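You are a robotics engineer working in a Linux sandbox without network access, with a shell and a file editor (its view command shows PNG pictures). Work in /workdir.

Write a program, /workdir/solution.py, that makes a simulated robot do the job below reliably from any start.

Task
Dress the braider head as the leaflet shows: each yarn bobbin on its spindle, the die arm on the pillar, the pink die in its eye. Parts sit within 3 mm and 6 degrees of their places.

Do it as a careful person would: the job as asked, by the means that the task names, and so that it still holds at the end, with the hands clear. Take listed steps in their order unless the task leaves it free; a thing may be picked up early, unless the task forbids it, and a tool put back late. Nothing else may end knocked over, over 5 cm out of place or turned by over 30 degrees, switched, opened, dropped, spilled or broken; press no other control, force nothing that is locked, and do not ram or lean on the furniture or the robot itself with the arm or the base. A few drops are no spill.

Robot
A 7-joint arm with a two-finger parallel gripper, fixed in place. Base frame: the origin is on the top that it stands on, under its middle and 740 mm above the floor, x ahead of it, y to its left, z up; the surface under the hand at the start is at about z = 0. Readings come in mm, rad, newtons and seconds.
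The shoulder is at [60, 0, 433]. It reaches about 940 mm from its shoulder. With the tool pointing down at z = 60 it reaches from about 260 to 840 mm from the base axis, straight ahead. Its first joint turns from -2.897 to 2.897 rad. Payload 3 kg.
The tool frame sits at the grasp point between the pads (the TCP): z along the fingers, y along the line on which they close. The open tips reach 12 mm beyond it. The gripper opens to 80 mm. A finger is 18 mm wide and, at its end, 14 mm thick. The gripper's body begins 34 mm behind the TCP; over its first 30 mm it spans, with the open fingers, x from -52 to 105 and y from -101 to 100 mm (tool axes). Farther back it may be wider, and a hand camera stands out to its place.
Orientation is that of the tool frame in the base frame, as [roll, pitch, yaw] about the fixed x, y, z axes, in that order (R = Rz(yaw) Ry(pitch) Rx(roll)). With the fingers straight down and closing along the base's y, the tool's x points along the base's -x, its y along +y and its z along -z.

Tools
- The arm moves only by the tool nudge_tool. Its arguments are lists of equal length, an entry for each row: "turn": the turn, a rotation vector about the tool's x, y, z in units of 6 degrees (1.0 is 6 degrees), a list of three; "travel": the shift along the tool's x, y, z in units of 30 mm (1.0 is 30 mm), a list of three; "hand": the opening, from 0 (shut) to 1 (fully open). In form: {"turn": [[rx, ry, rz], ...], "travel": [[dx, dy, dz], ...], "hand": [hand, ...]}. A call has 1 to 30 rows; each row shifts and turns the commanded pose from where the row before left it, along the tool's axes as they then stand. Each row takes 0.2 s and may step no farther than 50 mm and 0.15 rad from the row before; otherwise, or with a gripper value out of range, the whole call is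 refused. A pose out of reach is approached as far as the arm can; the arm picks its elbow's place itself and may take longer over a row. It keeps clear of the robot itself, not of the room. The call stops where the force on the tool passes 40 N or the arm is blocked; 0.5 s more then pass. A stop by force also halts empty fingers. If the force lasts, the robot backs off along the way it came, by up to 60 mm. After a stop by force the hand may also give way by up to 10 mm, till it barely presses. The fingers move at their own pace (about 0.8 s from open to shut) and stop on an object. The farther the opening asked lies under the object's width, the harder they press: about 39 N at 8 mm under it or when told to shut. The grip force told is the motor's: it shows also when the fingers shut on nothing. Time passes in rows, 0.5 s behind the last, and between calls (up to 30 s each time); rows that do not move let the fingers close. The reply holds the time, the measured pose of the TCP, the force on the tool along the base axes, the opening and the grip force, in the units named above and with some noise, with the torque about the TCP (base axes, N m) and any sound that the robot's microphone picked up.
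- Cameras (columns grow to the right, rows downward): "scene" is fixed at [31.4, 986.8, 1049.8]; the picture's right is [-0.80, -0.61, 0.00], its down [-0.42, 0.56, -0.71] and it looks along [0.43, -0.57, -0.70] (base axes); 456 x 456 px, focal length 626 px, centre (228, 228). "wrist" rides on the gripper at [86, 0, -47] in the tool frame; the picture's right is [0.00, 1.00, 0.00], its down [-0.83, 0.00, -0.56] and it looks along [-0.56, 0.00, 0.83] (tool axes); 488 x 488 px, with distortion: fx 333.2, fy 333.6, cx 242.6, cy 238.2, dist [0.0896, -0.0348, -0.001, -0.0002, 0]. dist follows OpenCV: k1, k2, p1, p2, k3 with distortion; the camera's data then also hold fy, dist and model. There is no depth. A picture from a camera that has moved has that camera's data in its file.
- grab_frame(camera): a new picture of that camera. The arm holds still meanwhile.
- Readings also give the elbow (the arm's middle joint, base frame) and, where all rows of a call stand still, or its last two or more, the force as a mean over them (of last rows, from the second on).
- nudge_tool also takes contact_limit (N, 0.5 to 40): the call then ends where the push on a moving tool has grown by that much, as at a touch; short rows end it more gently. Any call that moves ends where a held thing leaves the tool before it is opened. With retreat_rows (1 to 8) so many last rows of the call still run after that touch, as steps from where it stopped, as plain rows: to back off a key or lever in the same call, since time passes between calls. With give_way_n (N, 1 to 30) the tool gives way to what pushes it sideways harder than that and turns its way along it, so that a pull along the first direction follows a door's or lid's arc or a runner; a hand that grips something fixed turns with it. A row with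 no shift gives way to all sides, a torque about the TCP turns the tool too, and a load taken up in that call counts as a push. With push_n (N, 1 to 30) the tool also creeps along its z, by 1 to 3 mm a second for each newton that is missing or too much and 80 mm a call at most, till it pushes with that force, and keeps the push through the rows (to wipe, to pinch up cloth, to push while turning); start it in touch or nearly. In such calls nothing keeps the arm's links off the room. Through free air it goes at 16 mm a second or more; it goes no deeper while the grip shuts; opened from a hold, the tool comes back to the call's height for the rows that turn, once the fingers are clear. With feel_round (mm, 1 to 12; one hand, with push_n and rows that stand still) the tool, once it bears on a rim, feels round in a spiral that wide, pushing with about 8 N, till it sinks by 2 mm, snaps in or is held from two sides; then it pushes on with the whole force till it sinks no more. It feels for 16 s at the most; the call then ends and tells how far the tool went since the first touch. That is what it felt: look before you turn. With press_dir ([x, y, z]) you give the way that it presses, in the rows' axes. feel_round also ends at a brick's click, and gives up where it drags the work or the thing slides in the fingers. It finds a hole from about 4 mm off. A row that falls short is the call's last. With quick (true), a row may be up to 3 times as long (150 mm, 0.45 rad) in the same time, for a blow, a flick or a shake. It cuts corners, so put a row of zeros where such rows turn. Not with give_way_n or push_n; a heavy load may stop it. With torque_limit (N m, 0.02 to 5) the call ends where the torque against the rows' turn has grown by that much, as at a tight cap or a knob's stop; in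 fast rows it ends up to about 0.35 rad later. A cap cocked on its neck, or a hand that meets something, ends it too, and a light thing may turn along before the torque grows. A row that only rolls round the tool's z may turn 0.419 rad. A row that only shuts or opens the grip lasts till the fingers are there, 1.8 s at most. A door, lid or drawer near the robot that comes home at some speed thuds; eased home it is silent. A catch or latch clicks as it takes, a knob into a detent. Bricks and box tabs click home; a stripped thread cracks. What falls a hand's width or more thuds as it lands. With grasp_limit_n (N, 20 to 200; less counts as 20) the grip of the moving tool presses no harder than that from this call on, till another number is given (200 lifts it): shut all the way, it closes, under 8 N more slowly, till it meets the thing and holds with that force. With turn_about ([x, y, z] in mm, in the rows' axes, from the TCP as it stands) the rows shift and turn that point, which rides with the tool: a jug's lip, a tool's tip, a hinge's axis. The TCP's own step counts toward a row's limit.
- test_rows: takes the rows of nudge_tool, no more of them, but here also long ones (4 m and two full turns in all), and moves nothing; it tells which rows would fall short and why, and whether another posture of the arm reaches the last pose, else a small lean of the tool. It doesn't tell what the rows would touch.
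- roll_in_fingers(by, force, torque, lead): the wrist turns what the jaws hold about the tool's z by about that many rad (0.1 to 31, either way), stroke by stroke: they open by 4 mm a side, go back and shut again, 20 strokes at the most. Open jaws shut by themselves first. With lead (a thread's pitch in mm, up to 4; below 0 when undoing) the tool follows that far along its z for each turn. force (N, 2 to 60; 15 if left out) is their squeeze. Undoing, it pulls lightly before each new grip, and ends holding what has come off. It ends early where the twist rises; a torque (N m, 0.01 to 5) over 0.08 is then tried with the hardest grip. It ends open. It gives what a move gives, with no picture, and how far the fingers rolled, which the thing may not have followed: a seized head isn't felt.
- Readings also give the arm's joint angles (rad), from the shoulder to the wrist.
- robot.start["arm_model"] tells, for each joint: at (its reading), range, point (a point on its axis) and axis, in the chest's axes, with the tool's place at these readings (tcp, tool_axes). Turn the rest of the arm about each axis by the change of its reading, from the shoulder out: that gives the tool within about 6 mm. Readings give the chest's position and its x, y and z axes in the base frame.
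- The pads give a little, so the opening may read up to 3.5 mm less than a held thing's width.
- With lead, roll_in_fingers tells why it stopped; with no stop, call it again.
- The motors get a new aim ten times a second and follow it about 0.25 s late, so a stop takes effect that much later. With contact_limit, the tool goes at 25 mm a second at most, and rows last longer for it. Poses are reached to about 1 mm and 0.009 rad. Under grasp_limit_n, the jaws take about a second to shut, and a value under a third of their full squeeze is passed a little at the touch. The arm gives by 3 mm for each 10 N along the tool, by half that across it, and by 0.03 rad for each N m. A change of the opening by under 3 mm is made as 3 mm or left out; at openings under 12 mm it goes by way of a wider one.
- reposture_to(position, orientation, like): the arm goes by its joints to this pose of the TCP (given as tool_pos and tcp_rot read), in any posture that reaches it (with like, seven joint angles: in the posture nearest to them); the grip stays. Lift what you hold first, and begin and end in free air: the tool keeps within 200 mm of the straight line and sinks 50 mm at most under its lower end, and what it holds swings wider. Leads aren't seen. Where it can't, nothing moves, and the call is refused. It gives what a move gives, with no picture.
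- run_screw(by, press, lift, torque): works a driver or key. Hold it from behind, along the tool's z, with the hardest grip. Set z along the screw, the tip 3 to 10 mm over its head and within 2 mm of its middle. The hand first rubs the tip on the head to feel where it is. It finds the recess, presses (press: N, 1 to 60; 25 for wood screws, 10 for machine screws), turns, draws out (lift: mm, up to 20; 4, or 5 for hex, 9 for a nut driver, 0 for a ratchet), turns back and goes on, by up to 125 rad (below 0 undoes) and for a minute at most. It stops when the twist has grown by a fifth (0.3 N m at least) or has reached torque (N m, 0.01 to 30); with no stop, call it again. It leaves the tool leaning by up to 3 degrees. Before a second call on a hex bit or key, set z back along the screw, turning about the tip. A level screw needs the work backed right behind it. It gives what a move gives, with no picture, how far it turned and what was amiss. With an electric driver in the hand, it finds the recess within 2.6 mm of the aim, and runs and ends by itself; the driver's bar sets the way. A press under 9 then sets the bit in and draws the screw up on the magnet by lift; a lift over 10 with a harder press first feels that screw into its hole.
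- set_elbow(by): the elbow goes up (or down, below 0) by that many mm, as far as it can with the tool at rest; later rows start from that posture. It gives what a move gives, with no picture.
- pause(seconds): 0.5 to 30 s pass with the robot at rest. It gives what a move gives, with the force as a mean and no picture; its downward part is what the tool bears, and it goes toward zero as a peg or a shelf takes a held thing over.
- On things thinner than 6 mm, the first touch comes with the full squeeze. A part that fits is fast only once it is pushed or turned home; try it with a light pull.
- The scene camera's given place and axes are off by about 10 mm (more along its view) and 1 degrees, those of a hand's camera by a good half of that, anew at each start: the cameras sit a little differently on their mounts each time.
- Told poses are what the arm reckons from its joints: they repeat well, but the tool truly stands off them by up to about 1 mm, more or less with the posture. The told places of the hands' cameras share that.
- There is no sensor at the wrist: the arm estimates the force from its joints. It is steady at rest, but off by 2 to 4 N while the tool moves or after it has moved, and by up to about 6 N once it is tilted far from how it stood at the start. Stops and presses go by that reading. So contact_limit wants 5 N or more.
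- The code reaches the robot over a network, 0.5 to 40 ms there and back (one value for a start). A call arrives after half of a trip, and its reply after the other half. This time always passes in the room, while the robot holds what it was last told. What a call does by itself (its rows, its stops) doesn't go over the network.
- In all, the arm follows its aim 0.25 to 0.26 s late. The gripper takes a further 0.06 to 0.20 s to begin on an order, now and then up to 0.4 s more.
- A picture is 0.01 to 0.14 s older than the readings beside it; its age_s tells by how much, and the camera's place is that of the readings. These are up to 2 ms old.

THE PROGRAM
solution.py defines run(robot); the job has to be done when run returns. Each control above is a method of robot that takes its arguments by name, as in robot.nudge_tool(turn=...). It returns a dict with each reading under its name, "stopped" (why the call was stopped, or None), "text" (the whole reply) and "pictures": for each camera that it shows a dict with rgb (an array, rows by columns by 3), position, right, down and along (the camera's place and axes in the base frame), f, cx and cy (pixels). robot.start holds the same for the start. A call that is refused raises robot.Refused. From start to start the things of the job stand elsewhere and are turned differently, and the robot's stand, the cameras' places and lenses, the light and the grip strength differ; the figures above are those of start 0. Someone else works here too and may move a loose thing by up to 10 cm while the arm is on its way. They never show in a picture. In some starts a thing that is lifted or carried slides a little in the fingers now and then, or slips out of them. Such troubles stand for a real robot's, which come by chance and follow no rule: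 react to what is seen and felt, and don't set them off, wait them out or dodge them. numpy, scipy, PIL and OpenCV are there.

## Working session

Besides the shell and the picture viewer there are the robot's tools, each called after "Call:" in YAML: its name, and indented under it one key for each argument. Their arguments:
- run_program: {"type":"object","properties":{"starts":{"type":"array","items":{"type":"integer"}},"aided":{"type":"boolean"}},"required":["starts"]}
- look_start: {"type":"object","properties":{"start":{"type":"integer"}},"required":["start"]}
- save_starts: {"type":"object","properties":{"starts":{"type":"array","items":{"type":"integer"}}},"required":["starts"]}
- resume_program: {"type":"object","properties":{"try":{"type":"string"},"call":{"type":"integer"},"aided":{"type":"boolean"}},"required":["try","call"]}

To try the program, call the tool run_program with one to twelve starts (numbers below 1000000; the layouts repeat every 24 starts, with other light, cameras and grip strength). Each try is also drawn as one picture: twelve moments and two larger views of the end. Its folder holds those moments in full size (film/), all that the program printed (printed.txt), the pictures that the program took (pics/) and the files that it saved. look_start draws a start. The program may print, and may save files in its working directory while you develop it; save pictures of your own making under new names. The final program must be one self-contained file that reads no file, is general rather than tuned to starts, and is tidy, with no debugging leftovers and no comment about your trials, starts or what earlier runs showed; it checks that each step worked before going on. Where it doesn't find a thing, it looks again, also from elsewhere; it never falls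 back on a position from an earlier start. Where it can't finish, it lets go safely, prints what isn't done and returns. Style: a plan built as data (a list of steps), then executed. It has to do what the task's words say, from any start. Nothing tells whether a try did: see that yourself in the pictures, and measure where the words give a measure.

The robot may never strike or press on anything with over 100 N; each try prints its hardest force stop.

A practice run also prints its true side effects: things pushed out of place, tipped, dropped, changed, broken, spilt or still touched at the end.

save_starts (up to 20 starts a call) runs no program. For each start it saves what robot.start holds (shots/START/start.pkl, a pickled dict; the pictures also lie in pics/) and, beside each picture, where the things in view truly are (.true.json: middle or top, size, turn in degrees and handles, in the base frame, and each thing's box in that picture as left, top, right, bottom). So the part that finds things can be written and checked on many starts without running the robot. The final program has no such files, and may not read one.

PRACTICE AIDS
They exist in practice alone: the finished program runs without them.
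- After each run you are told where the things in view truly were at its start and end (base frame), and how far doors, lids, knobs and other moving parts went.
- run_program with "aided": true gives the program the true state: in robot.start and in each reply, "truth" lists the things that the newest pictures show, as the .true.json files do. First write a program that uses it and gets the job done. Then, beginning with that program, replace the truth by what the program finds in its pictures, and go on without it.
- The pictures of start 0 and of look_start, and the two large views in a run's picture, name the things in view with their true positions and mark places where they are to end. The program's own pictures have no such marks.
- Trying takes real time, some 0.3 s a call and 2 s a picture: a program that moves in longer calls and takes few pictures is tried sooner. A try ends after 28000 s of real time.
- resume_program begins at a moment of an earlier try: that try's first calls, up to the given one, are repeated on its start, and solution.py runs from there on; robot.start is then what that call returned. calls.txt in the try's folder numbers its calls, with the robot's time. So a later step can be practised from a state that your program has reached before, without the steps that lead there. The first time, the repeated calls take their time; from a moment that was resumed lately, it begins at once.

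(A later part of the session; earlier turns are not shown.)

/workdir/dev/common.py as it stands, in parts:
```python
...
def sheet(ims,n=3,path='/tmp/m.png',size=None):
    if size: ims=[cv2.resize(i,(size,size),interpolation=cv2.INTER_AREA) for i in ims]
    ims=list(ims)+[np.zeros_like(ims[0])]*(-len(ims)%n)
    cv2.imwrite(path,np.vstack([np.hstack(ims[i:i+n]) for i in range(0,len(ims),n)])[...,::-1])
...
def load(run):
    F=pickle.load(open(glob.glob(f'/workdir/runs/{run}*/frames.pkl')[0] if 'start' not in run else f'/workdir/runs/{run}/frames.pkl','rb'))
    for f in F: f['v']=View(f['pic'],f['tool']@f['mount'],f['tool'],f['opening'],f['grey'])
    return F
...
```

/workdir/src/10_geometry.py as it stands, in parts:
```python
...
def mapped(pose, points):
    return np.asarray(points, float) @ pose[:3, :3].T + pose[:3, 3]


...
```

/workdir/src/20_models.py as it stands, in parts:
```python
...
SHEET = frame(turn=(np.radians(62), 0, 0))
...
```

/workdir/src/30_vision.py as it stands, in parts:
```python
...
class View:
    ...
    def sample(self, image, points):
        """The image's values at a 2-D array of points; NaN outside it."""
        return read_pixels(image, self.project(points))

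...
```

```bash
cd /workdir; cat src/60_job*; cat dev/harness.py
```

```text
# ---------------------------------------------------------------- the job

TRIES = 6
CRUISE = 335.0  # the TCP's height for swinging over everything on the bench
STANDOFF = 60.0  # from the last look at a part down to its grasp
ON_BENCH = (5, 5, 0.3, 0.004, 0.004, 0.15)
ON_SEAT = (0.7, 0.7, 3, 0.02, 0.02, 0.03)
IN_HAND = (3, 0.5, 3, 0.01, 0.08, 0.015)

# Looks at the head for calibration: yaw from the head's azimuth, tilt (degrees), sideways aim and height.
HIGH_LOOKS = [(0, -25, 130, CRUISE), (0, -25, -130, CRUISE), (-100, 0, 0, CRUISE), (100, -30, 0, CRUISE),
              (170, 0, 110, CRUISE), (170, -30, -110, CRUISE)]
LOW_LOOKS = [(170, 0, 0, 200), (80, 0, 0, 200), (0, 0, 0, 200), (-90, 0, 0, 200)]
# Looks for parts: the spot of the bench, in the head's frame, and the height.
SEARCH = [(along, across, CRUISE) for along, across in
          ((-100, -300), (150, -230), (-90, 330), (-150, 0), (100, -430), (150, 230), (0, 480), (-150, -470))]
CLOSE_SEARCH = [(along, across, 230) for across in range(-450, 451, 150) for along in (-150, 20, 190)]

# What the hand holds: the part's pose in the tool frame, and its pose there by the camera's reckoning.
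Held = namedtuple("Held", "part grip pose seen")


def sure(kind, quality):
    """Whether a fit is good enough to believe; white yarn hardly stands out from the bench."""
    return quality > (0.42 if kind.name == "white bobbin" else 0.6)


class Job:
    """What the robot knows of the bench, and the things that it can do there."""

    def __init__(self, robot):
        self.robot, self.arm, self.kinematics = robot, Arm(robot), Kinematics(robot.start)
        self.mount = inv(self.arm.pose) @ camera_pose(robot.start["pictures"]["wrist"])
        self.grey = (128, 128, 128)
        self.head = self.leaflet = self.held = None
        self.parts = []

    def solids(self, without=None):
        found = STAND + [solid for part in self.parts if part is not without for solid in part.solids]
        for solids, pose in ((HEAD, self.head), (LEAFLET, self.leaflet)):
            if pose is not None:
                found += moved(solids, pose)
        return found

    def planner(self, without=None):
        return Planner(self.kinematics, self.solids(without), self.head)

    def loose(self, name):
        return [part for part in self.parts if part.kind.name == name and not part.place]

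    # ---- looking

    def picture(self):
        picture = self.robot.grab_frame(camera="wrist")["pictures"]["wrist"]
        return View(picture, self.arm.pose @ self.mount, self.arm.pose, self.arm.opening, self.grey)

    def rise(self):
        """Go up to cruising height, and toward the middle of the arm's reach if need be."""
        start = self.arm.aim
        if start[2, 3] > CRUISE - 5:
            return
        out = radial(self.kinematics.azimuth(start))
        reach = (start[:3, 3] - self.kinematics.points[0]) @ out
        point = start[:3, 3] + (np.clip(reach, 380, 680) - reach) * out
        end = shifted(start, (*(point - start[:3, 3])[:2], CRUISE - start[2, 3]))
        low = shifted(start, min(90, CRUISE - start[2, 3]) * UP)
        route = self.planner().route(low, end, hand_skin(self.arm.opening))
        self.arm.follow(route)
        if self.arm.aim[2, 3] < CRUISE - 25:
            raise Setback("the hand could not be raised")

    def look_at(self, target, yaw=None, tilt=np.radians(-25), height=CRUISE):
        """A wrist picture of the target, from as near to that yaw, tilt and height as the arm can get."""
        self.rise()
        if self.arm.jaws < 1:
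            self.arm.set_jaws(80)
        yaw = self.kinematics.azimuth(frame(target)) if yaw is None else yaw
        turns = np.array(list(product(wrapped(YAWS), np.radians([-34, -25, -12, 0, 12]))))
        poses = []
        for turn, lean in turns:
            camera = hand_pose(height * UP, yaw + turn, lean) @ self.mount
            ray = camera[:3, :3] @ [0, -0.12, 1]
            hit = camera[:3, 3] + ray * (target[2] - camera[2, 3]) / ray[2]
            poses.append(hand_pose((*(target - hit)[:2], height), yaw + turn, lean))
        above = [shifted(pose, (CRUISE - height) * UP) for pose in poses]
        angles, _, strain = self.kinematics.solve(above)
        costs = self.planner().costs(poses, hand_skin(80)) + strain + abs(turns[:, 0]) + 3 * abs(turns[:, 1] - tilt)
        for i in np.argsort(costs)[:8]:
            if np.isfinite(costs[i]) and self.arm.swing(above[i], angles[i]):
                if height < CRUISE:
                    self.arm.go([poses[i]])
                return self.picture()
        raise Setback("the camera could not be brought to look at a spot")

    def renewed(self, view):
        """The view with the latest calibration."""
        view.camera, view.rgb = view.tool @ self.mount, view.raw / np.float32(self.grey)
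        return view

    def find_head(self):
        """A first wrist view of the head; the scene camera tells where to begin."""
        scene = self.robot.start["pictures"]["scene"]
        guess, _ = spot_head(View(scene, camera_pose(scene)), (350, 0), 750)
        for target in [guess[:3, 3], *(470 * radial(np.radians([0, 35, -35, 70, -70])))]:
            view = self.look_at(target + PLATE_TOP * UP)
            head, score = spot_head(view, target, 260)
            if score > 5.5:
                self.head = head
                return view
        raise Setback("the braider head was not found")

    def head_views(self, looks):
        azimuth, views = self.kinematics.azimuth(self.head), []
        for yaw, tilt, aside, height in looks:
            yaw = azimuth + np.radians(yaw)
            target = self.head[:3, 3] + aside * radial(yaw + np.pi / 2) + PLATE_TOP * UP
            views.append(self.look_at(target, yaw, np.radians(tilt), height))
        return views

    def calibrate(self, views, reaches):
        self.grey = plate_colour(views, self.head)
        views = [self.renewed(view) for view in views]
        level = shifted(self.head, -self.head[2, 3] * UP)
        head, mount, quality = fit_head(views, level, self.mount, (15, 15, 1, 0.1), (8, 8, 8, 0.02, 0.02, 0.02), reaches)
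        if quality < 0.5:
            raise Setback("the head's pictures do not agree with each other")
        self.head, self.mount = head, mount

    def take_stock(self):
        """Find the head, calibrate the wrist camera on it, and find the leaflet and the parts."""
        self.head = self.leaflet = None
        views = [self.find_head()] + self.head_views(HIGH_LOOKS)
        self.calibrate(views, (14, 10, 6, 4, 3, 2))
        self.head, lead = face_pillar(views, self.head)
        if lead < 0.1:
            raise Setback("the pillar was not found")
        sheet = [self.look_at(mapped(self.head, (200, aside, 110)), bearing(self.head[:3, 0]), 0.0)
                 for aside in (170, 300)]
        leaflet, score = spot_leaflet(sheet, self.head)
        if score < 1.0:
            raise Setback("the leaflet was not found")
        self.leaflet = leaflet
        views += self.head_views(LOW_LOOKS)
        self.calibrate(views, (5, 3, 2, 2))
        for view in views[:3]:
            self.notice(self.renewed(view))
        self.search([step.part for step in PLAN], SEARCH)

    def notice(self, view):
        """Bring the list of loose parts up to date with a view."""
        for part in [part for part in self.parts if not part.place]:
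            others = self.solids(part)
            ends = np.vstack([solid.rims(12)[0] for solid in part.solids])
            if view.shows(ends, others).mean() > 0.8 and (part.middle - view.eye)[2] < -0.65 * norm(part.middle - view.eye):
                part.pose, quality = fit_part(part.kind, part.pose, [view], others, ON_BENCH)
                if not sure(part.kind, quality + 0.08):
                    self.parts.remove(part)
        ahead = view.camera[:3, 2]
        for kind, poses in spot_parts(view, view.eye - ahead * view.eye[2] / ahead[2]):
            others, middle = self.solids(), Part(kind, poses[0]).middle
            along, across, _ = mapped(inv(self.head), middle)
            top = middle + (35 * UP if kind.name in BOBBIN_TINTS and poses[0][2, 2] > 0.9 else 0)
            if -270 < along < 400 and abs(across) < 600 and view.shows(top[None], others, 12)[0]:
                fits = [fit_part(kind, pose, [view], others, ON_BENCH) for pose in poses]
                pose, quality = max(fits, key=lambda fit: fit[1] + 0.08 * (fit[0][2, 2] > 0.9))
                found = Part(kind, pose)
                if sure(kind, quality) and all(norm(found.middle - part.middle) > 22 for part in self.parts):
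                    self.parts.append(found)

    def search(self, names, looks):
        """Look over the bench till loose parts of all these names are known; true if they are."""
        def complete():
            return all(len(self.loose(name)) >= names.count(name) for name in names)

        for along, across, height in looks:
            if complete():
                break
            try:
                self.notice(self.look_at(mapped(self.head, (along, across, 20)), height=height))
            except Setback:
                continue
        return complete()

    # ---- places

    def seat_of(self, place):
        """The pose of a part that sits at a place, and how deep it goes on there."""
        if place == "pillar":
            return self.head @ frame((PILLAR, 0, COLLAR_TOP), np.pi * UP), PEG_TOP - COLLAR_TOP
        if place == "eye":
            return self.occupant("pillar").pose @ frame((PILLAR, 0, -2)), 14.0
        return self.head @ frame(SPINDLES[int(place[-1]) - 1] + CARRIER_TOP * UP), SPINDLE_TOP - CARRIER_TOP

    def occupant(self, place):
        return next((part for part in self.parts if part.place == place), None)

    def choose(self, step):
        """The loose part that goes to the step's place if all of its kind take the shortest ways."""
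        parts = self.loose(step.part)
        places = [step.place] + [other.place for other in PLAN if other.part == step.part
                                 and other != step and not self.occupant(other.place)]
        count = min(len(parts), len(places))
        seats = [self.seat_of(place)[0][:3, 3] for place in places[:count]]
        return min(permutations(parts, count),
                   key=lambda order: sum(norm(part.middle - seat) for part, seat in zip(order, seats)))[0]

    # ---- handling

    def floor(self, part):
        """How high to stay over the bench: someone may have moved a bobbin into the way."""
        standing = any(other.kind.name in BOBBIN_TINTS and not other.place for other in self.parts if other is not part)
        return 70.0 if standing else 0.0

    def carrying_route(self, planner, part, grip, start, hold, end):
        skin = np.vstack([hand_skin(grip.width)] + [solid.skin(6) for solid in moved(part.kind.solids, hold)])
        return planner.route(start, end, skin, self.floor(part), planner.way_round(start[:3, 3], end[:3, 3]))

    def rehearse(self, part, moves, depth):
        """The first of the moves that the arm can go through with from here, and the way to its start."""
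        crowded, cleared = self.planner(), self.planner(part)
        for move in moves[:12]:
            stance, tool, grip = move.grasp
            hold = inv(tool) @ stance
            release = move.goal @ inv(hold)
            approach = crowded.route(self.arm.aim, shifted(tool, STANDOFF * UP), hand_skin(open_width(grip)), 70)
            carry = self.carrying_route(cleared, part, grip, tool, hold, shifted(release, (depth + 14) * UP))
            if self.arm.reaches([*approach[::3], tool, *carry[::3], release]):
                return move, approach
        return None, None

    def pick(self, part, grasp, approach):
        """Look at the part from close by, take it, and note how it sits in the hand."""
        name, hold = part.kind.name, inv(grasp.tool) @ grasp.stance
        self.arm.jaws = open_width(grasp.grip) / 80
        self.arm.go(approach)
        part.pose, quality = fit_part(part.kind, grasp.stance, [self.picture()], self.solids(part), ON_BENCH,
                                      (16, 8, 4, 3))
        tool = part.pose @ inv(hold)
        if not sure(part.kind, quality) or norm((tool - grasp.tool)[:3, 3]) > 8:
            self.parts.remove(part)
            raise Setback(f"the {name} is no longer where it was")
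        tool = hand_pose(tool[:3, 3], yaw_of(tool), tilt_of(grasp.tool))
        self.arm.go([shifted(tool, (STANDOFF - 8) * UP)], 40)
        if not self.arm.follow([tool], 25, contact_limit=10):
            if self.arm.pose[2, 3] > tool[2, 3] + 3:
                raise Setback(f"the hand met something on its way down to the {name}")
            self.arm.go([shifted(self.arm.aim, 1.5 * UP)], 20)
        seen = inv(self.arm.pose) @ part.pose
        hold = shifted(hold, (seen - hold)[:3, 3] * [1, 0, 1])
        self.arm.set_jaws(0)
        if not self.grips(grasp.grip):
            self.arm.set_jaws(open_width(grasp.grip))
            self.parts.remove(part)
            raise Setback(f"the fingers missed the {name}")
        view = self.picture()
        seen, _ = fit_part(part.kind, view.tool @ hold, [view], [], IN_HAND, (5, 4, 3), view.tool, "step")
        self.held = Held(part, grasp.grip, hold, inv(view.tool) @ seen)

    def grips(self, grip):
        return -4.5 < self.arm.opening - grip.width < 3

    def check_hold(self):
        if not self.grips(self.held.grip):
            raise Setback(f"the {self.held.part.kind.name} slipped from the fingers")

    def measure_hold(self, view):
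        """Note how far the held part has slid in the fingers."""
        self.check_hold()
        part, _, pose, seen = self.held
        fits = [fit_part(part.kind, view.tool @ seen, [view], [], IN_HAND, reaches, view.tool, "step")
                for reaches in ((4, 3), (24, 12, 6, 4, 3))]
        now, quality = fits[1] if fits[1][1] > fits[0][1] + 0.08 else fits[0]
        slide = inv(view.tool) @ now @ inv(seen)
        if sure(part.kind, quality) and (norm(slide[:3, 3]) > 1 or norm(turn_of(slide)) > 0.015):
            self.held = self.held._replace(pose=slide @ pose, seen=slide @ seen)

    def lower(self, release, legs, force=8):
        """Go straight down to a touch, by legs of (height over release, speed); gives the height that is left."""
        for height, speed in legs:
            if not self.arm.follow([shifted(release, height * UP)], speed, contact_limit=force):
                break
        self.check_hold()
        return self.arm.pose[2, 3] - release[2, 3]

    def put(self, goal, depth):
        """Carry the held part over the goal, lower it there by depth onto its seat, and let go."""
        part, grip, hold, _ = self.held
        hover = shifted(goal @ inv(hold), (depth + 14) * UP)
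        self.arm.go(self.carrying_route(self.planner(part), part, grip, self.arm.aim, hold, hover), 90)
        for attempt in range(3):
            self.measure_hold(self.picture())
            release = goal @ inv(self.held.pose)
            self.arm.go([shifted(release, (depth + 8) * UP)], 40)
            left = self.lower(release, [(depth - 8, 10), (5, 25), (-3, 10)] if depth > 20 else [(-3, 10)])
            if attempt and left > depth - 7:
                self.arm.feel_in(5, 8)
                left = self.arm.pose[2, 3] - release[2, 3]
            if 2 < left < depth - 7:
                left = self.lower(release, [(-3, 15)], 18)
            if left < depth / 3 or not depth:
                break
            self.arm.go([shifted(self.arm.aim, (depth + 14 - left) * UP)], 40)
        else:
            raise Setback(f"the {part.kind.name} does not go on")
        self.arm.set_jaws(open_width(grip))
        self.held, part.pose = None, goal
        self.arm.go([shifted(self.arm.aim, STANDOFF * UP)], 80)

    def transfer(self, part, goals, depth):
        """Take the part to one of the goals; false if there is no way to."""
        moves = self.planner(part).moves(part, goals, depth > 0) if goals else []
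        move, approach = self.rehearse(part, moves, depth)
        if move:
            self.pick(part, move.grasp, approach)
            self.put(move.goal, depth)
        return move is not None

    def set_down(self):
        """Put what the hand still holds on a free spot of the bench."""
        part, grip, hold, _ = self.held
        planner = self.planner(part)
        self.arm.follow([shifted(self.arm.aim, 20 * UP)], 40)
        for turn in (UPRIGHT, LYING):
            goals = planner.parking(part, turn)
            if goals:
                releases = np.array(goals) @ inv(hold)
                costs = planner.costs(releases, hand_skin(grip.width, open_width(grip))) + 2 * slant(releases)
                if np.isfinite(costs.min()):
                    return self.put(goals[costs.argmin()], 0)
        raise Setback("there is no free spot on the bench")

    def let_go(self):
        """Empty the hand without dropping anything; what it held has to be found anew."""
        part = self.held.part
        if self.arm.opening > 5:
            try:
                self.set_down()
            except Setback:
                if self.arm.opening > 5:
                    self.arm.follow([shifted(self.arm.aim, (15 - self.arm.aim[2, 3]) * UP)], 25, contact_limit=8)
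        if self.held:
            self.arm.set_jaws(self.arm.opening + 2 * PLAY)
            self.parts.remove(part)
            self.held = None

    # ---- the steps

    def inspect(self, step, view):
        """Whether the view shows the step's part at its place. One that sits too high is noted as loose."""
        kind, (seat, depth) = KINDS[step.part], self.seat_of(step.place)
        self.parts = [part for part in self.parts
                      if part.kind is not kind or norm((part.pose - seat)[:2, 3]) > 12]
        for lift in np.arange(0, depth + 1, 7):
            pose, quality = fit_part(kind, shifted(seat, lift * UP), [view], self.solids(), ON_SEAT)
            if sure(kind, quality):
                part = Part(kind, pose)
                off = part.middle - Part(kind, seat).middle
                if norm(off[:2]) < 3 and abs(off[2]) < 4.5 and norm(turn_of(inv(seat) @ pose)) < 0.1:
                    part.pose, part.place = shifted(pose, -off[2] * UP), step.place
                self.parts.append(part)
                break
        return self.occupant(step.place) is not None

    def confirm(self, step, view=None):
        """Whether the step's part sits at its place, looking again from two sides if the view leaves doubt."""
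        if view and self.inspect(step, view):
            return True
        middle = Part(KINDS[step.part], self.seat_of(step.place)[0]).middle
        return any(self.inspect(step, self.look_at(middle, self.kinematics.azimuth(self.head) + aside, 0.0, 280))
                   for aside in (-0.8, 0.8))

    def attempt(self, step):
        """One go at a step: the part ends at its place or, if no grasp allows that, somewhere handier."""
        if not self.search([step.part], SEARCH + CLOSE_SEARCH):
            raise Setback(f"no {step.part} was found")
        self.notice(self.look_at(self.choose(step).middle))
        if not self.loose(step.part):
            raise Setback(f"the {step.part} is no longer where it was")
        part = self.choose(step)
        seat, depth = self.seat_of(step.place)
        goals = [seat] if step.place == "pillar" else [seat @ frame(turn=yaw * UP) for yaw in YAWS]
        if self.transfer(part, goals, depth):
            if not self.confirm(step, self.picture()):
                raise Setback(f"the {step.part} does not sit at its place")
        elif not any(self.transfer(part, self.planner(part).parking(part, turn), 0) for turn in (UPRIGHT, LYING)):
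            raise Setback(f"the {step.part} cannot be reached")

    def recover(self):
        """After a setback, get the hand empty and free, and see what has become of things."""
        where = self.arm.pose[:3, 3] * [1, 1, 0]
        if self.held:
            self.let_go()
        self.notice(self.look_at(where))

    def do(self, step):
        """Work at a step till its part sits at its place, or the tries are used up."""
        for _ in range(TRIES):
            if self.occupant(step.place):
                return
            try:
                self.attempt(step)
            except Setback as setback:
                print(f"{step.place}: {setback}")
                with suppress(Setback):
                    self.recover()

    def review(self):
        """Look the head over, and give the steps whose parts are not at their places."""
        view = self.look_at(self.head[:3, 3] + SPINDLE_TOP * UP, height=300)
        return [step for step in PLAN if not (self.occupant(step.place) and self.confirm(step, view))]


def run(robot):
    job = Job(robot)
    undone = PLAN
    try:
        job.take_stock()
        for _ in range(2):
            for step in undone:
                if step.place != "eye" or job.occupant("pillar"):
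                    job.do(step)
            undone = job.review()
            if not undone:
                break
        job.rise()
    except Setback as setback:
        print(f"Stopped: {setback}")
    for step in undone:
        print(f"Not done: {step.part} on {step.place}")


# ======== development harness (not part of the final program)
import pickle as _pk, time as _tm, traceback as _tb
np.set_printoptions(precision=1, suppress=True, linewidth=200)
_LOG = open('log.txt', 'w'); _FR = []; _ST = {}
def log(*a): print(*a, file=_LOG, flush=True)
def _near(p):
    T = [t for t in _ST.get('truth') or [] if 'centre' in t and t['name'] in ('yarn bobbin', 'die arm', 'braiding die')]
    return min(T, key=lambda t: norm(np.array(t['centre']) - p)) if T else None
def _centre(kind, pose): return mapped(pose, {'die arm': (74.5, 0, 12), 'die': (0, 0, 14)}.get(kind.name, (0, 0, 35)))
def _cmp(kind, pose):
    c = _centre(kind, pose); t = _near(c)
    return f"{kind.name} {c} tilt {np.degrees(np.arccos(np.clip(pose[2,2],-1,1))):.1f}" + (f" yaw {np.degrees(bearing(pose[:3,0])):.1f}" if kind.name == 'die arm' else '') + (f" ERR {c - t['centre']} truetilt {t['tilt']} trueyaw {t['yaw']}" if t else '')
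class _Proxy:
    def __init__(s, r): s._r = r; s.start = r.start; s.Refused = r.Refused; s.n = 0
    def __getattr__(s, k):
        def f(**kw):
            s.n += 1
            try: r = getattr(s._r, k)(**kw)
            except s.Refused as e: log('   ', s.n, k, 'REFUSED', e); raise
            if k == 'grab_frame': _ST['pic'] = r['pictures'][kw['camera']]; _ST['truth'] = r.get('truth'); return r
            if k == 'test_rows':
                if 'every row' not in r['text']: log('   ', s.n, k, r['text'][:200])
                return r
            ex = {a: b for a, b in kw.items() if a not in ('turn', 'travel', 'hand', 'position', 'orientation', 'like', 'press_dir')}
            note = [l for l in r['text'].split('\n') if any(w in l for w in ('reach', 'went', 'sound', 'thud', 'click'))]
            log('   ', s.n, k[:5], len(kw.get('hand', [])), ex or '', f"t={r['t']:.0f}", np.array(r['tool_pos']), 'F', np.array(r['force']), 'o', r['opening'], r['grip_force'], 'q', np.array(r['joint angles']), r['stopped'] or '', note or '')
            return r
        return f
def _wrap(cls, name, after=None, before=None):
    f = getattr(cls, name) if cls else globals()[name]
    def g(*a, **k):
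        if before: before(*a, **k)
        try: r = f(*a, **k)
        except Setback as e: log('SETBACK in', name, e); raise
        if after: after(r, *a, **k)
        return r
    if cls: setattr(cls, name, g)
    else: globals()[name] = g
def _pic(v, j):
    v.index = len(_FR); log('  picture', v.index)
    _FR.append(dict(pic=_ST['pic'], tool=v.tool, opening=j.arm.opening, truth=_ST['truth'], mount=j.mount, grey=j.grey, head=j.head, leaflet=j.leaflet,
                    parts=[(p.kind.name, p.pose, p.place) for p in j.parts], held=j.held and j.held.part.kind.name))
def _fit(r, kind, pose, views, others, spread, *a, **k):
    if _ST.get('quiet'): return
    _FR[views[-1].index].setdefault('fits', []).append((kind.name, pose, r[0], r[1]))
    log('  fit', f'q={r[1]:.2f}', 'moved', _centre(kind, r[0]) - _centre(kind, pose), _cmp(kind, r[0]))
def _noticed(r, j, v):
    _ST['quiet'] = False; log('  noticed', [f'{p.kind.name[:5]}{p.middle.round().astype(int).tolist()}' for p in j.parts if not p.place])
_wrap(Job, 'picture', _pic); _wrap(None, 'fit_part', _fit)
_wrap(Job, 'notice', _noticed, lambda *a: _ST.update(quiet=True))
_wrap(None, 'fit_head', lambda r, *a, **k: log('head', r[0][:3, 3], f'{np.degrees(bearing(r[0][:3, 0])):.2f}', 'mount', r[1][:3, 3], turn_of(r[1]) * 1000, f'q={r[2]:.2f}'))
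_wrap(None, 'spot_head', lambda r, *a: log('spot_head', r[0][:2, 3], f'{r[1]:.1f}'))
_wrap(None, 'face_pillar', lambda r, *a: log('pillar lead', f'{r[1]:.2f}'))
_wrap(None, 'spot_leaflet', lambda r, v, h: log('leaflet', mapped(r[0], (0, 96.5, 0)), f'{np.degrees(bearing(r[0][:3, 0])):.0f} score {r[1]:.2f}', mapped(inv(h), r[0][:3, 3]), [(t['centre'], t['yaw']) for t in _ST['truth'] or [] if 'leaf' in t['name'] and 'centre' in t]))
_wrap(Job, 'attempt', None, lambda j, s: log('STEP', s))
_wrap(Planner, 'moves', lambda r, *a: log('  moves', len(r), [f'{m.cost:.1f}/{np.degrees(slant(m.grasp.tool)):.0f}/{m.grasp.grip.point[0]}/{m.grasp.grip.width}' for m in r[:3]]))
_wrap(Job, 'recover', None, lambda j: log('RECOVER'))
_wrap(Job, 'review', None, lambda j: log('REVIEW'))
_wrap(Job, 'measure_hold', lambda r, j, v: log('  hold', j.held.pose[:3, 3], np.degrees(turn_of(j.held.pose)), 'NOW', _cmp(j.held.part.kind, v.tool @ j.held.pose)))
#EXTRA
_run = run
def run(robot):
    t = _tm.process_time(); p = _Proxy(robot)
    try: _run(p)
    except Exception: log(_tb.format_exc()); print('CRASH', _tb.format_exc()[-300:])
    finally:
        _pk.dump(_FR, open('frames.pkl', 'wb')); log('cpu', _tm.process_time() - t, 'calls', p.n)
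```

View /workdir/start0/pics/000_scene.png

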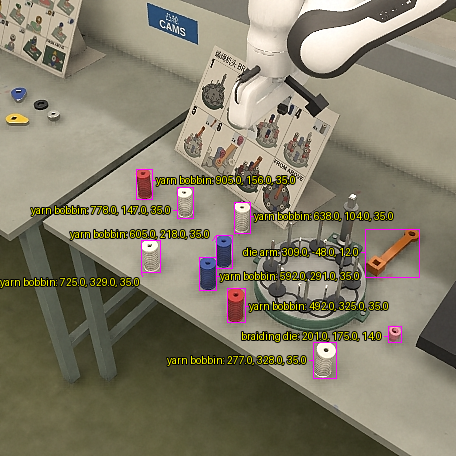

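```bash
cd /workdir; ls runs; cat dev/common.py; cat dev/show.sh; grep -h leaflet runs/011*/log.txt | cut -c1-200; grep -h "^spot_head\|pillar lead" runs/011*/log.txt | tr '\n' ';'
```

```text
002_start1
003_start1
004_start1
005_start0
005_start10
005_start3
005_start4
005_start7
005_start8
006_start1
007_start6
008_start1
009_start4
010_start0
010_start1
010_start3
010_start4
011_start0
011_start10
011_start11
011_start2
011_start4
011_start5
011_start6
011_start7
011_start8
011_start9
import glob,pickle,json,sys,time
exec(''.join(open(f).read() for f in sorted(glob.glob('/workdir/src/*.py'))))
np.set_printoptions(precision=2,suppress=True,linewidth=170)
def rpose(r): return frame(r['tool_pos'],Rotation.from_euler('xyz',r['tcp_rot']).as_rotvec())
def overlay(view,pts,col=(0,255,0),im=None,s=2):
    if im is None: im=cv2.resize(view.raw.astype(np.uint8),None,fx=s,fy=s,interpolation=cv2.INTER_CUBIC)
    if len(pts):
        for u,v in (view.project(np.asarray(pts))+.5)*s-.5: cv2.circle(im,(int(round(u*8)),int(round(v*8))),6,col,-1,cv2.LINE_AA,3)
    return im
def wire(view,solids,col=(0,255,0),im=None,s=2,gap=4):
    P=np.vstack([q.edges(view.eye,gap)[0] for q in solids]); P=P[view.shows(P,solids)]
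    return overlay(view,P,col,im,s)
def sheet(ims,n=3,path='/tmp/m.png',size=None):
    if size: ims=[cv2.resize(i,(size,size),interpolation=cv2.INTER_AREA) for i in ims]
    ims=list(ims)+[np.zeros_like(ims[0])]*(-len(ims)%n)
    cv2.imwrite(path,np.vstack([np.hstack(ims[i:i+n]) for i in range(0,len(ims),n)])[...,::-1])
def draw_fit(kind,pose,view,others=(),im=None,s=2,col=(0,255,0)):
    return overlay(view,part_marks(kind,pose,view,others)[0],col,im,s)
def load(run):
    F=pickle.load(open(glob.glob(f'/workdir/runs/{run}*/frames.pkl')[0] if 'start' not in run else f'/workdir/runs/{run}/frames.pkl','rb'))
    for f in F: f['v']=View(f['pic'],f['tool']@f['mount'],f['tool'],f['opening'],f['grey'])
    return F
def fitpic(f,s=2,crop=False):
    v=f['v']; im=overlay(v,[],s=s)
    for name,p0,p1,q in f.get('fits',[]):
        draw_fit(KINDS[name],p1,v,(),im,s)
        if crop:
            uv=v.project(np.vstack([x.rims(4)[0] for x in moved(KINDS[name].solids,p1)]))*s; c=(uv.min(0)+uv.max(0))/2; h=int(np.ptp(uv,axis=0).max()/2+20)
            im=cv2.getRectSubPix(im,(2*h,2*h),tuple(np.clip(c,0,488*s-1)))
    return im
#!/bin/bash
# show.sh run pattern n
grep -A${3:-30} -m1 -- "$2" /workdir/runs/$1/log.txt | grep -v '^  picture' | sed -E "s/ q \[[^]]*\]//; s/the force on the tool changed.*/TOUCH/; s/\{'contact_limit': ([0-9]+)\}/L\1/; s/ +/ /g" | cut -c1-${4:-170}
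leaflet [745.2 -85.3  -0.6] 168 score 2.32 [153. 355.   0.] [([740.0, -83.0, 133.0], 170.0)]
leaflet [ 306.9 -534.5    0.8] 134 score 2.11 [227. 137.   0.] [([304.0, -536.0, 133.0], 135.0)]
leaflet [867.8 -70.3  -0.9] -177 score 2.19 [136. 353.   0.] [([855.0, -69.0, 133.0], -176.0)]
leaflet [ -30.3 -702.7   -0.6] 84 score 2.92 [196. 303.   0.] [([-22.0, -690.0, 133.0], 83.0)]
leaflet [ 717.5 -117.6   -0.1] -162 score 2.50 [187. 177.   0.] [([709.0, -111.0, 133.0], -164.0)]
leaflet [ 488.  -696.2   -1.2] 143 score 2.15 [163. 313.   0.] [([490.0, -690.0, 133.0], 141.0)]
leaflet [ 614.3 -112.     0. ] -176 score 2.26 [227. 147.   0.] [([623.0, -108.0, 133.0], -174.0)]
leaflet [722.2   2.3  -0.3] -176 score 2.45 [164. 305.   0.] [([711.0, 3.0, 133.0], -175.0)]
leaflet [ 297.9 -600.9   -0.5] 129 score 2.88 [280. 236.   0.] [([300.0, -601.0, 133.0], 132.0)]
leaflet [ 673.8 -354.1   -0.2] 176 score 2.17 [220. 170.   0.] [([663.0, -352.0, 133.0], 177.0)]
spot_head [422.  184.5] 9.0;spot_head [409. 154.] 8.6;pillar lead 0.43;spot_head [ 462. -198.] 9.0;spot_head [ 439.  -213.5] 8.4;pillar lead 0.54;spot_head [517. 167.] 9.0;spot_head [509. 164.] 8.3;pillar lead 0.38;spot_head [ 259.5 -398. ] 8.8;spot_head [ 256.5 -406. ] 7.8;pillar lead 0.44;spot_head [489.5 147. ] 9.1;spot_head [509. 159.] 7.9;pillar lead 0.44;spot_head [ 439.5 -275.5] 9.3;spot_head [ 429.  -283.5] 8.3;pillar lead 0.47;spot_head [467. 192.] 8.4;spot_head [456.5 219. ] 7.8;pillar lead 0.38;spot_head [389.5 254.5] 9.8;spot_head [409. 259.] 8.2;pillar lead 0.47;spot_head [ 422. -143.] 8.7;spot_head [ 401.5 -171. ] 7.9;pillar lead 0.41;spot_head [484.5 -68. ] 9.4;spot_head [511.5 -38.5] 7.6;pillar lead 0.45;
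```

```bash
cd /workdir; grep -n "SETBACK\|STEP" runs/011_start0/log.txt | cut -c1-120 | head -40; python3 -c "
import pickle
s=pickle.load(open('shots/0/start.pkl','rb'))
print(s['arm_model'])"
```

```text
69:STEP Step(part='red bobbin', place='spindle 2')
99:STEP Step(part='red bobbin', place='spindle 6')
101:SETBACK in attempt the hand could not be raised
104:SETBACK in recover the hand could not be raised
105:STEP Step(part='red bobbin', place='spindle 6')
107:SETBACK in attempt the hand could not be raised
110:SETBACK in recover the hand could not be raised
111:STEP Step(part='red bobbin', place='spindle 6')
113:SETBACK in attempt the hand could not be raised
116:SETBACK in recover the hand could not be raised
117:STEP Step(part='red bobbin', place='spindle 6')
119:SETBACK in attempt the hand could not be raised
122:SETBACK in recover the hand could not be raised
123:STEP Step(part='red bobbin', place='spindle 6')
125:SETBACK in attempt the hand could not be raised
128:SETBACK in recover the hand could not be raised
129:STEP Step(part='red bobbin', place='spindle 6')
131:SETBACK in attempt the hand could not be raised
134:SETBACK in recover the hand could not be raised
135:STEP Step(part='blue bobbin', place='spindle 4')
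137:SETBACK in attempt the hand could not be raised
140:SETBACK in recover the hand could not be raised
141:STEP Step(part='blue bobbin', place='spindle 4')
143:SETBACK in attempt the hand could not be raised
146:SETBACK in recover the hand could not be raised
147:STEP Step(part='blue bobbin', place='spindle 4')
149:SETBACK in attempt the hand could not be raised
152:SETBACK in recover the hand could not be raised
153:STEP Step(part='blue bobbin', place='spindle 4')
155:SETBACK in attempt the hand could not be raised
158:SETBACK in recover the hand could not be raised
159:STEP Step(part='blue bobbin', place='spindle 4')
161:SETBACK in attempt the hand could not be raised
164:SETBACK in recover the hand could not be raised
165:STEP Step(part='blue bobbin', place='spindle 4')
167:SETBACK in attempt the hand could not be raised
170:SETBACK in recover the hand could not be raised
171:STEP Step(part='blue bobbin', place='spindle 8')
173:SETBACK in attempt the hand could not be raised
176:SETBACK in recover the hand could not be raised
{'at': [0.3557, -0.11153, 0.03578, 2.24851, 0.00471, 1.00444, 0.38868], 'range': [[-2.86234, 2.86234], [-1.72788, 1.72788], [-2.86234, 2.86234], [0.10472, 3.03687], [-2.86234, 2.86234], [-0.57596, 3.12414], [-3.64774, 2.07694]], 'point': [[60.0, 0.0, 0.0], [60.0, 0.0, 0.0], [27.0, -12.3, 314.1], [102.8, 19.1, 323.2], [443.5, 159.0, 186.8], [443.5, 159.0, 186.8], [524.9, 192.4, 79.8]], 'axis': [[0.0, 0.0, 1.0], [-0.3483, 0.9374, 0.0], [-0.1043, -0.0388, 0.9938], [-0.3814, 0.9244, -0.004], [0.7809, 0.3199, -0.5365], [-0.379, 0.9254, 0.0001], [0.0, 0.0001, -1.0]], 'slides': [False, False, False, False, False, False, False], 'tcp': [524.9, 192.4, -20.2], 'tool_axes': [[-1.0, 0.0, 0.0], [0.0, 1.0, 0.0001], [0.0, 0.0001, -1.0]]}
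```

```bash
cd /workdir; sed -n 69,104p runs/011_start0/log.txt | grep -v '^  picture' | sed -E "s/the force on the tool changed.*/TOUCH/; s/\{'contact_limit': ([0-9]+)\}/L\1/; s/ +/ /g; s/F \[[^]]*\]//" | cut -c1-210
```

```text
STEP Step(part='red bobbin', place='spindle 2')
 57 repos 0 t=99 [527.6 343.1 335.1]  o 80.1 0.1 q [ 0.6 0.5 0. 1.6 -0. 1.5 -0. ] 
 58 nudge 4 t=101 [526.8 344.4 335.3]  o 80.1 0.1 q [ 0.6 0.5 0. 1.6 -0. 1.5 0. ] 
 noticed ['red b[493, 324, 35]', 'blue [592, 291, 35]', 'blue [606, 218, 35]', 'white[277, 328, 35]', 'white[638, 104, 35]', 'white[778, 147, 35]', 'die[201, 175, 14]', 'die a[309, -47, 8]', 'red b[904, 156, 35
 moves 181 ['2.6/0/0/35', '2.6/0/0/35', '2.7/0/0/35']
 61 nudge 9 t=105 [492.5 324.6 116.5]  o 57.0 0.1 q [ 0.6 0.6 0. 2.2 -0. 0.4 0.1] 
 fit q=0.86 moved [-0.2 0.1 -0.1] red bobbin [492.6 324.5 34.9] tilt 0.1 ERR [ 0.6 -0.5 -0.1] truetilt 0 trueyaw -171.0
 63 nudge 5 t=106 [492.4 324.5 107.5]  o 57.0 0.1 q [ 0.6 0.6 0. 2.2 -0. 0.3 0.1] 
 64 nudge 14 L10 t=110 [492.3 324.4 56. ]  o 57.0 0.1 q [ 0.6 0.7 0. 2.1 -0. 0.3 0.1] 
 65 nudge 1 t=111 [492.3 324.4 56.1]  o 34.6 38.9 q [ 0.6 0.7 0. 2.1 -0. 0.3 0.1] 
 66 nudge 2 t=112 [492.3 324.4 56.1]  o 34.6 39.1 q [ 0.6 0.7 0. 2.1 -0. 0.3 0.1] 
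 fit q=0.75 moved [0.1 0.1 0.4] red bobbin [492.6 324.6 35.3] tilt 0.7 ERR [ 0.6 -0.4 0.3] truetilt 0 trueyaw -171.0
 68 nudge 19 t=117 [313.7 288. 138. ]  o 34.6 38.9 q [ 0.7 0.3 0.1 2.7 -0.3 0.1 -0.2] 
 69 nudge 19 t=122 [327.9 128.2 193. ]  o 34.6 39.4 q [ 1.4 0.4 -1.2 2.6 -2.2 -0.5 1. ] 
 fit q=0.74 moved [-0. -0.1 0.1] red bobbin [327.9 128.4 172.4] tilt 0.8 ERR [-0.1 0.4 0.4] truetilt 0 trueyaw -110.0
 fit q=0.74 moved [-0. -0.1 0.1] red bobbin [327.9 128.4 172.4] tilt 0.8 ERR [-0.1 0.4 0.4] truetilt 0 trueyaw -110.0
 hold [-0.1 0. 56.1] [ 46.5 -173.9 0. ] NOW red bobbin [328. 128.4 171.9] tilt 0.3 ERR [-0. 0.4 -0.1] truetilt 0 trueyaw -110.0
 71 nudge 4 t=123 [328.6 127.6 187.2]  o 34.6 39.5 q [ 1.4 0.5 -1.1 2.6 -2.2 -0.5 1. ] 
 72 nudge 11 L8 t=126 [328.7 128.1 171.3]  o 34.6 39.1 q [ 1.3 0.5 -1. 2.6 -2.1 -0.5 0.9] 
 73 nudge 16 L8 t=130 [328.5 127.6 106.9]  o 34.6 39.3 q [ 0.8 0.5 -0.6 2.7 -1.8 -0.3 0.5] 
 74 nudge 8 L8 t=132 [329. 128.1 102. ]  o 34.6 39.3 q [ 0.8 0.5 -0.6 2.7 -1.7 -0.3 0.4] stopped in row 6: TOUCH
 75 nudge 1 t=133 [329. 128.1 102. ]  o 57.4 0.1 q [ 0.8 0.5 -0.6 2.7 -1.7 -0.3 0.4] 
 76 nudge 2 t=134 [329. 128.1 102. ]  o 57.4 0.0 q [ 0.8 0.5 -0.6 2.7 -1.7 -0.3 0.4] 
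 77 nudge 7 t=136 [329.1 127.9 161.9]  o 57.4 0.0 q [ 1.2 0.5 -1. 2.6 -2.1 -0.5 0.9] 
 fit q=0.82 moved [0.4 0.4 0.2] red bobbin [329.2 128.4 80.7] tilt 0.0 ERR [ 0.2 0.4 -0.3] truetilt 0 trueyaw -110.0
STEP Step(part='red bobbin', place='spindle 6')
 79 nudge 10 t=137 [341.4 134. 247.8]  o 57.4 0.0 q [ 1.3 0.2 -0.9 2.5 -2.8 -0.6 1.7] ['out of reach, approached as far as the arm can: row 4 (row 4: joint 5, 6 at its end (1 is at the shoulder); short by 9.0 m
SETBACK in attempt the hand could not be raised
RECOVER
 80 nudge 7 t=138 [341. 133.7 250.3]  o 57.4 0.0 q [ 1.3 0.2 -0.9 2.5 -2.9 -0.6 1.7] ['out of reach, approached as far as the arm can: row 1 (row 1: joint 5, 6 at its end (1 is at the shoulder); short by 14.0 m
SETBACK in recover the hand could not be raised
```

```bash
cd /workdir; cat > /tmp/l.py <<'E'
exec(open('dev/common.py').read())
ims=[]
for s in (0,2,4,5,6,7,8,9,10,11):
    F=load(f'011_start{s}'); L=F[-1]['leaflet']
    x,y=np.meshgrid(np.arange(-220,220,0.7),np.arange(300,-5,-0.7))
    P=mapped(L@SHEET,np.stack([x,y,0*x],-1))
    best=None
    out=np.zeros(x.shape+(3,));w=np.zeros(x.shape+(1,))
    for k in (7,8):
        v=F[k]['v']; im=v.sample(v.raw,P); ok=np.isfinite(im[...,:1])
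        out=np.where(ok&(w==0),np.nan_to_num(im),out); w=w+ok
    ims.append(out.astype(np.uint8))
sheet(ims[:9],3)
E
python3 /tmp/l.py
```

```text
(no output)
```

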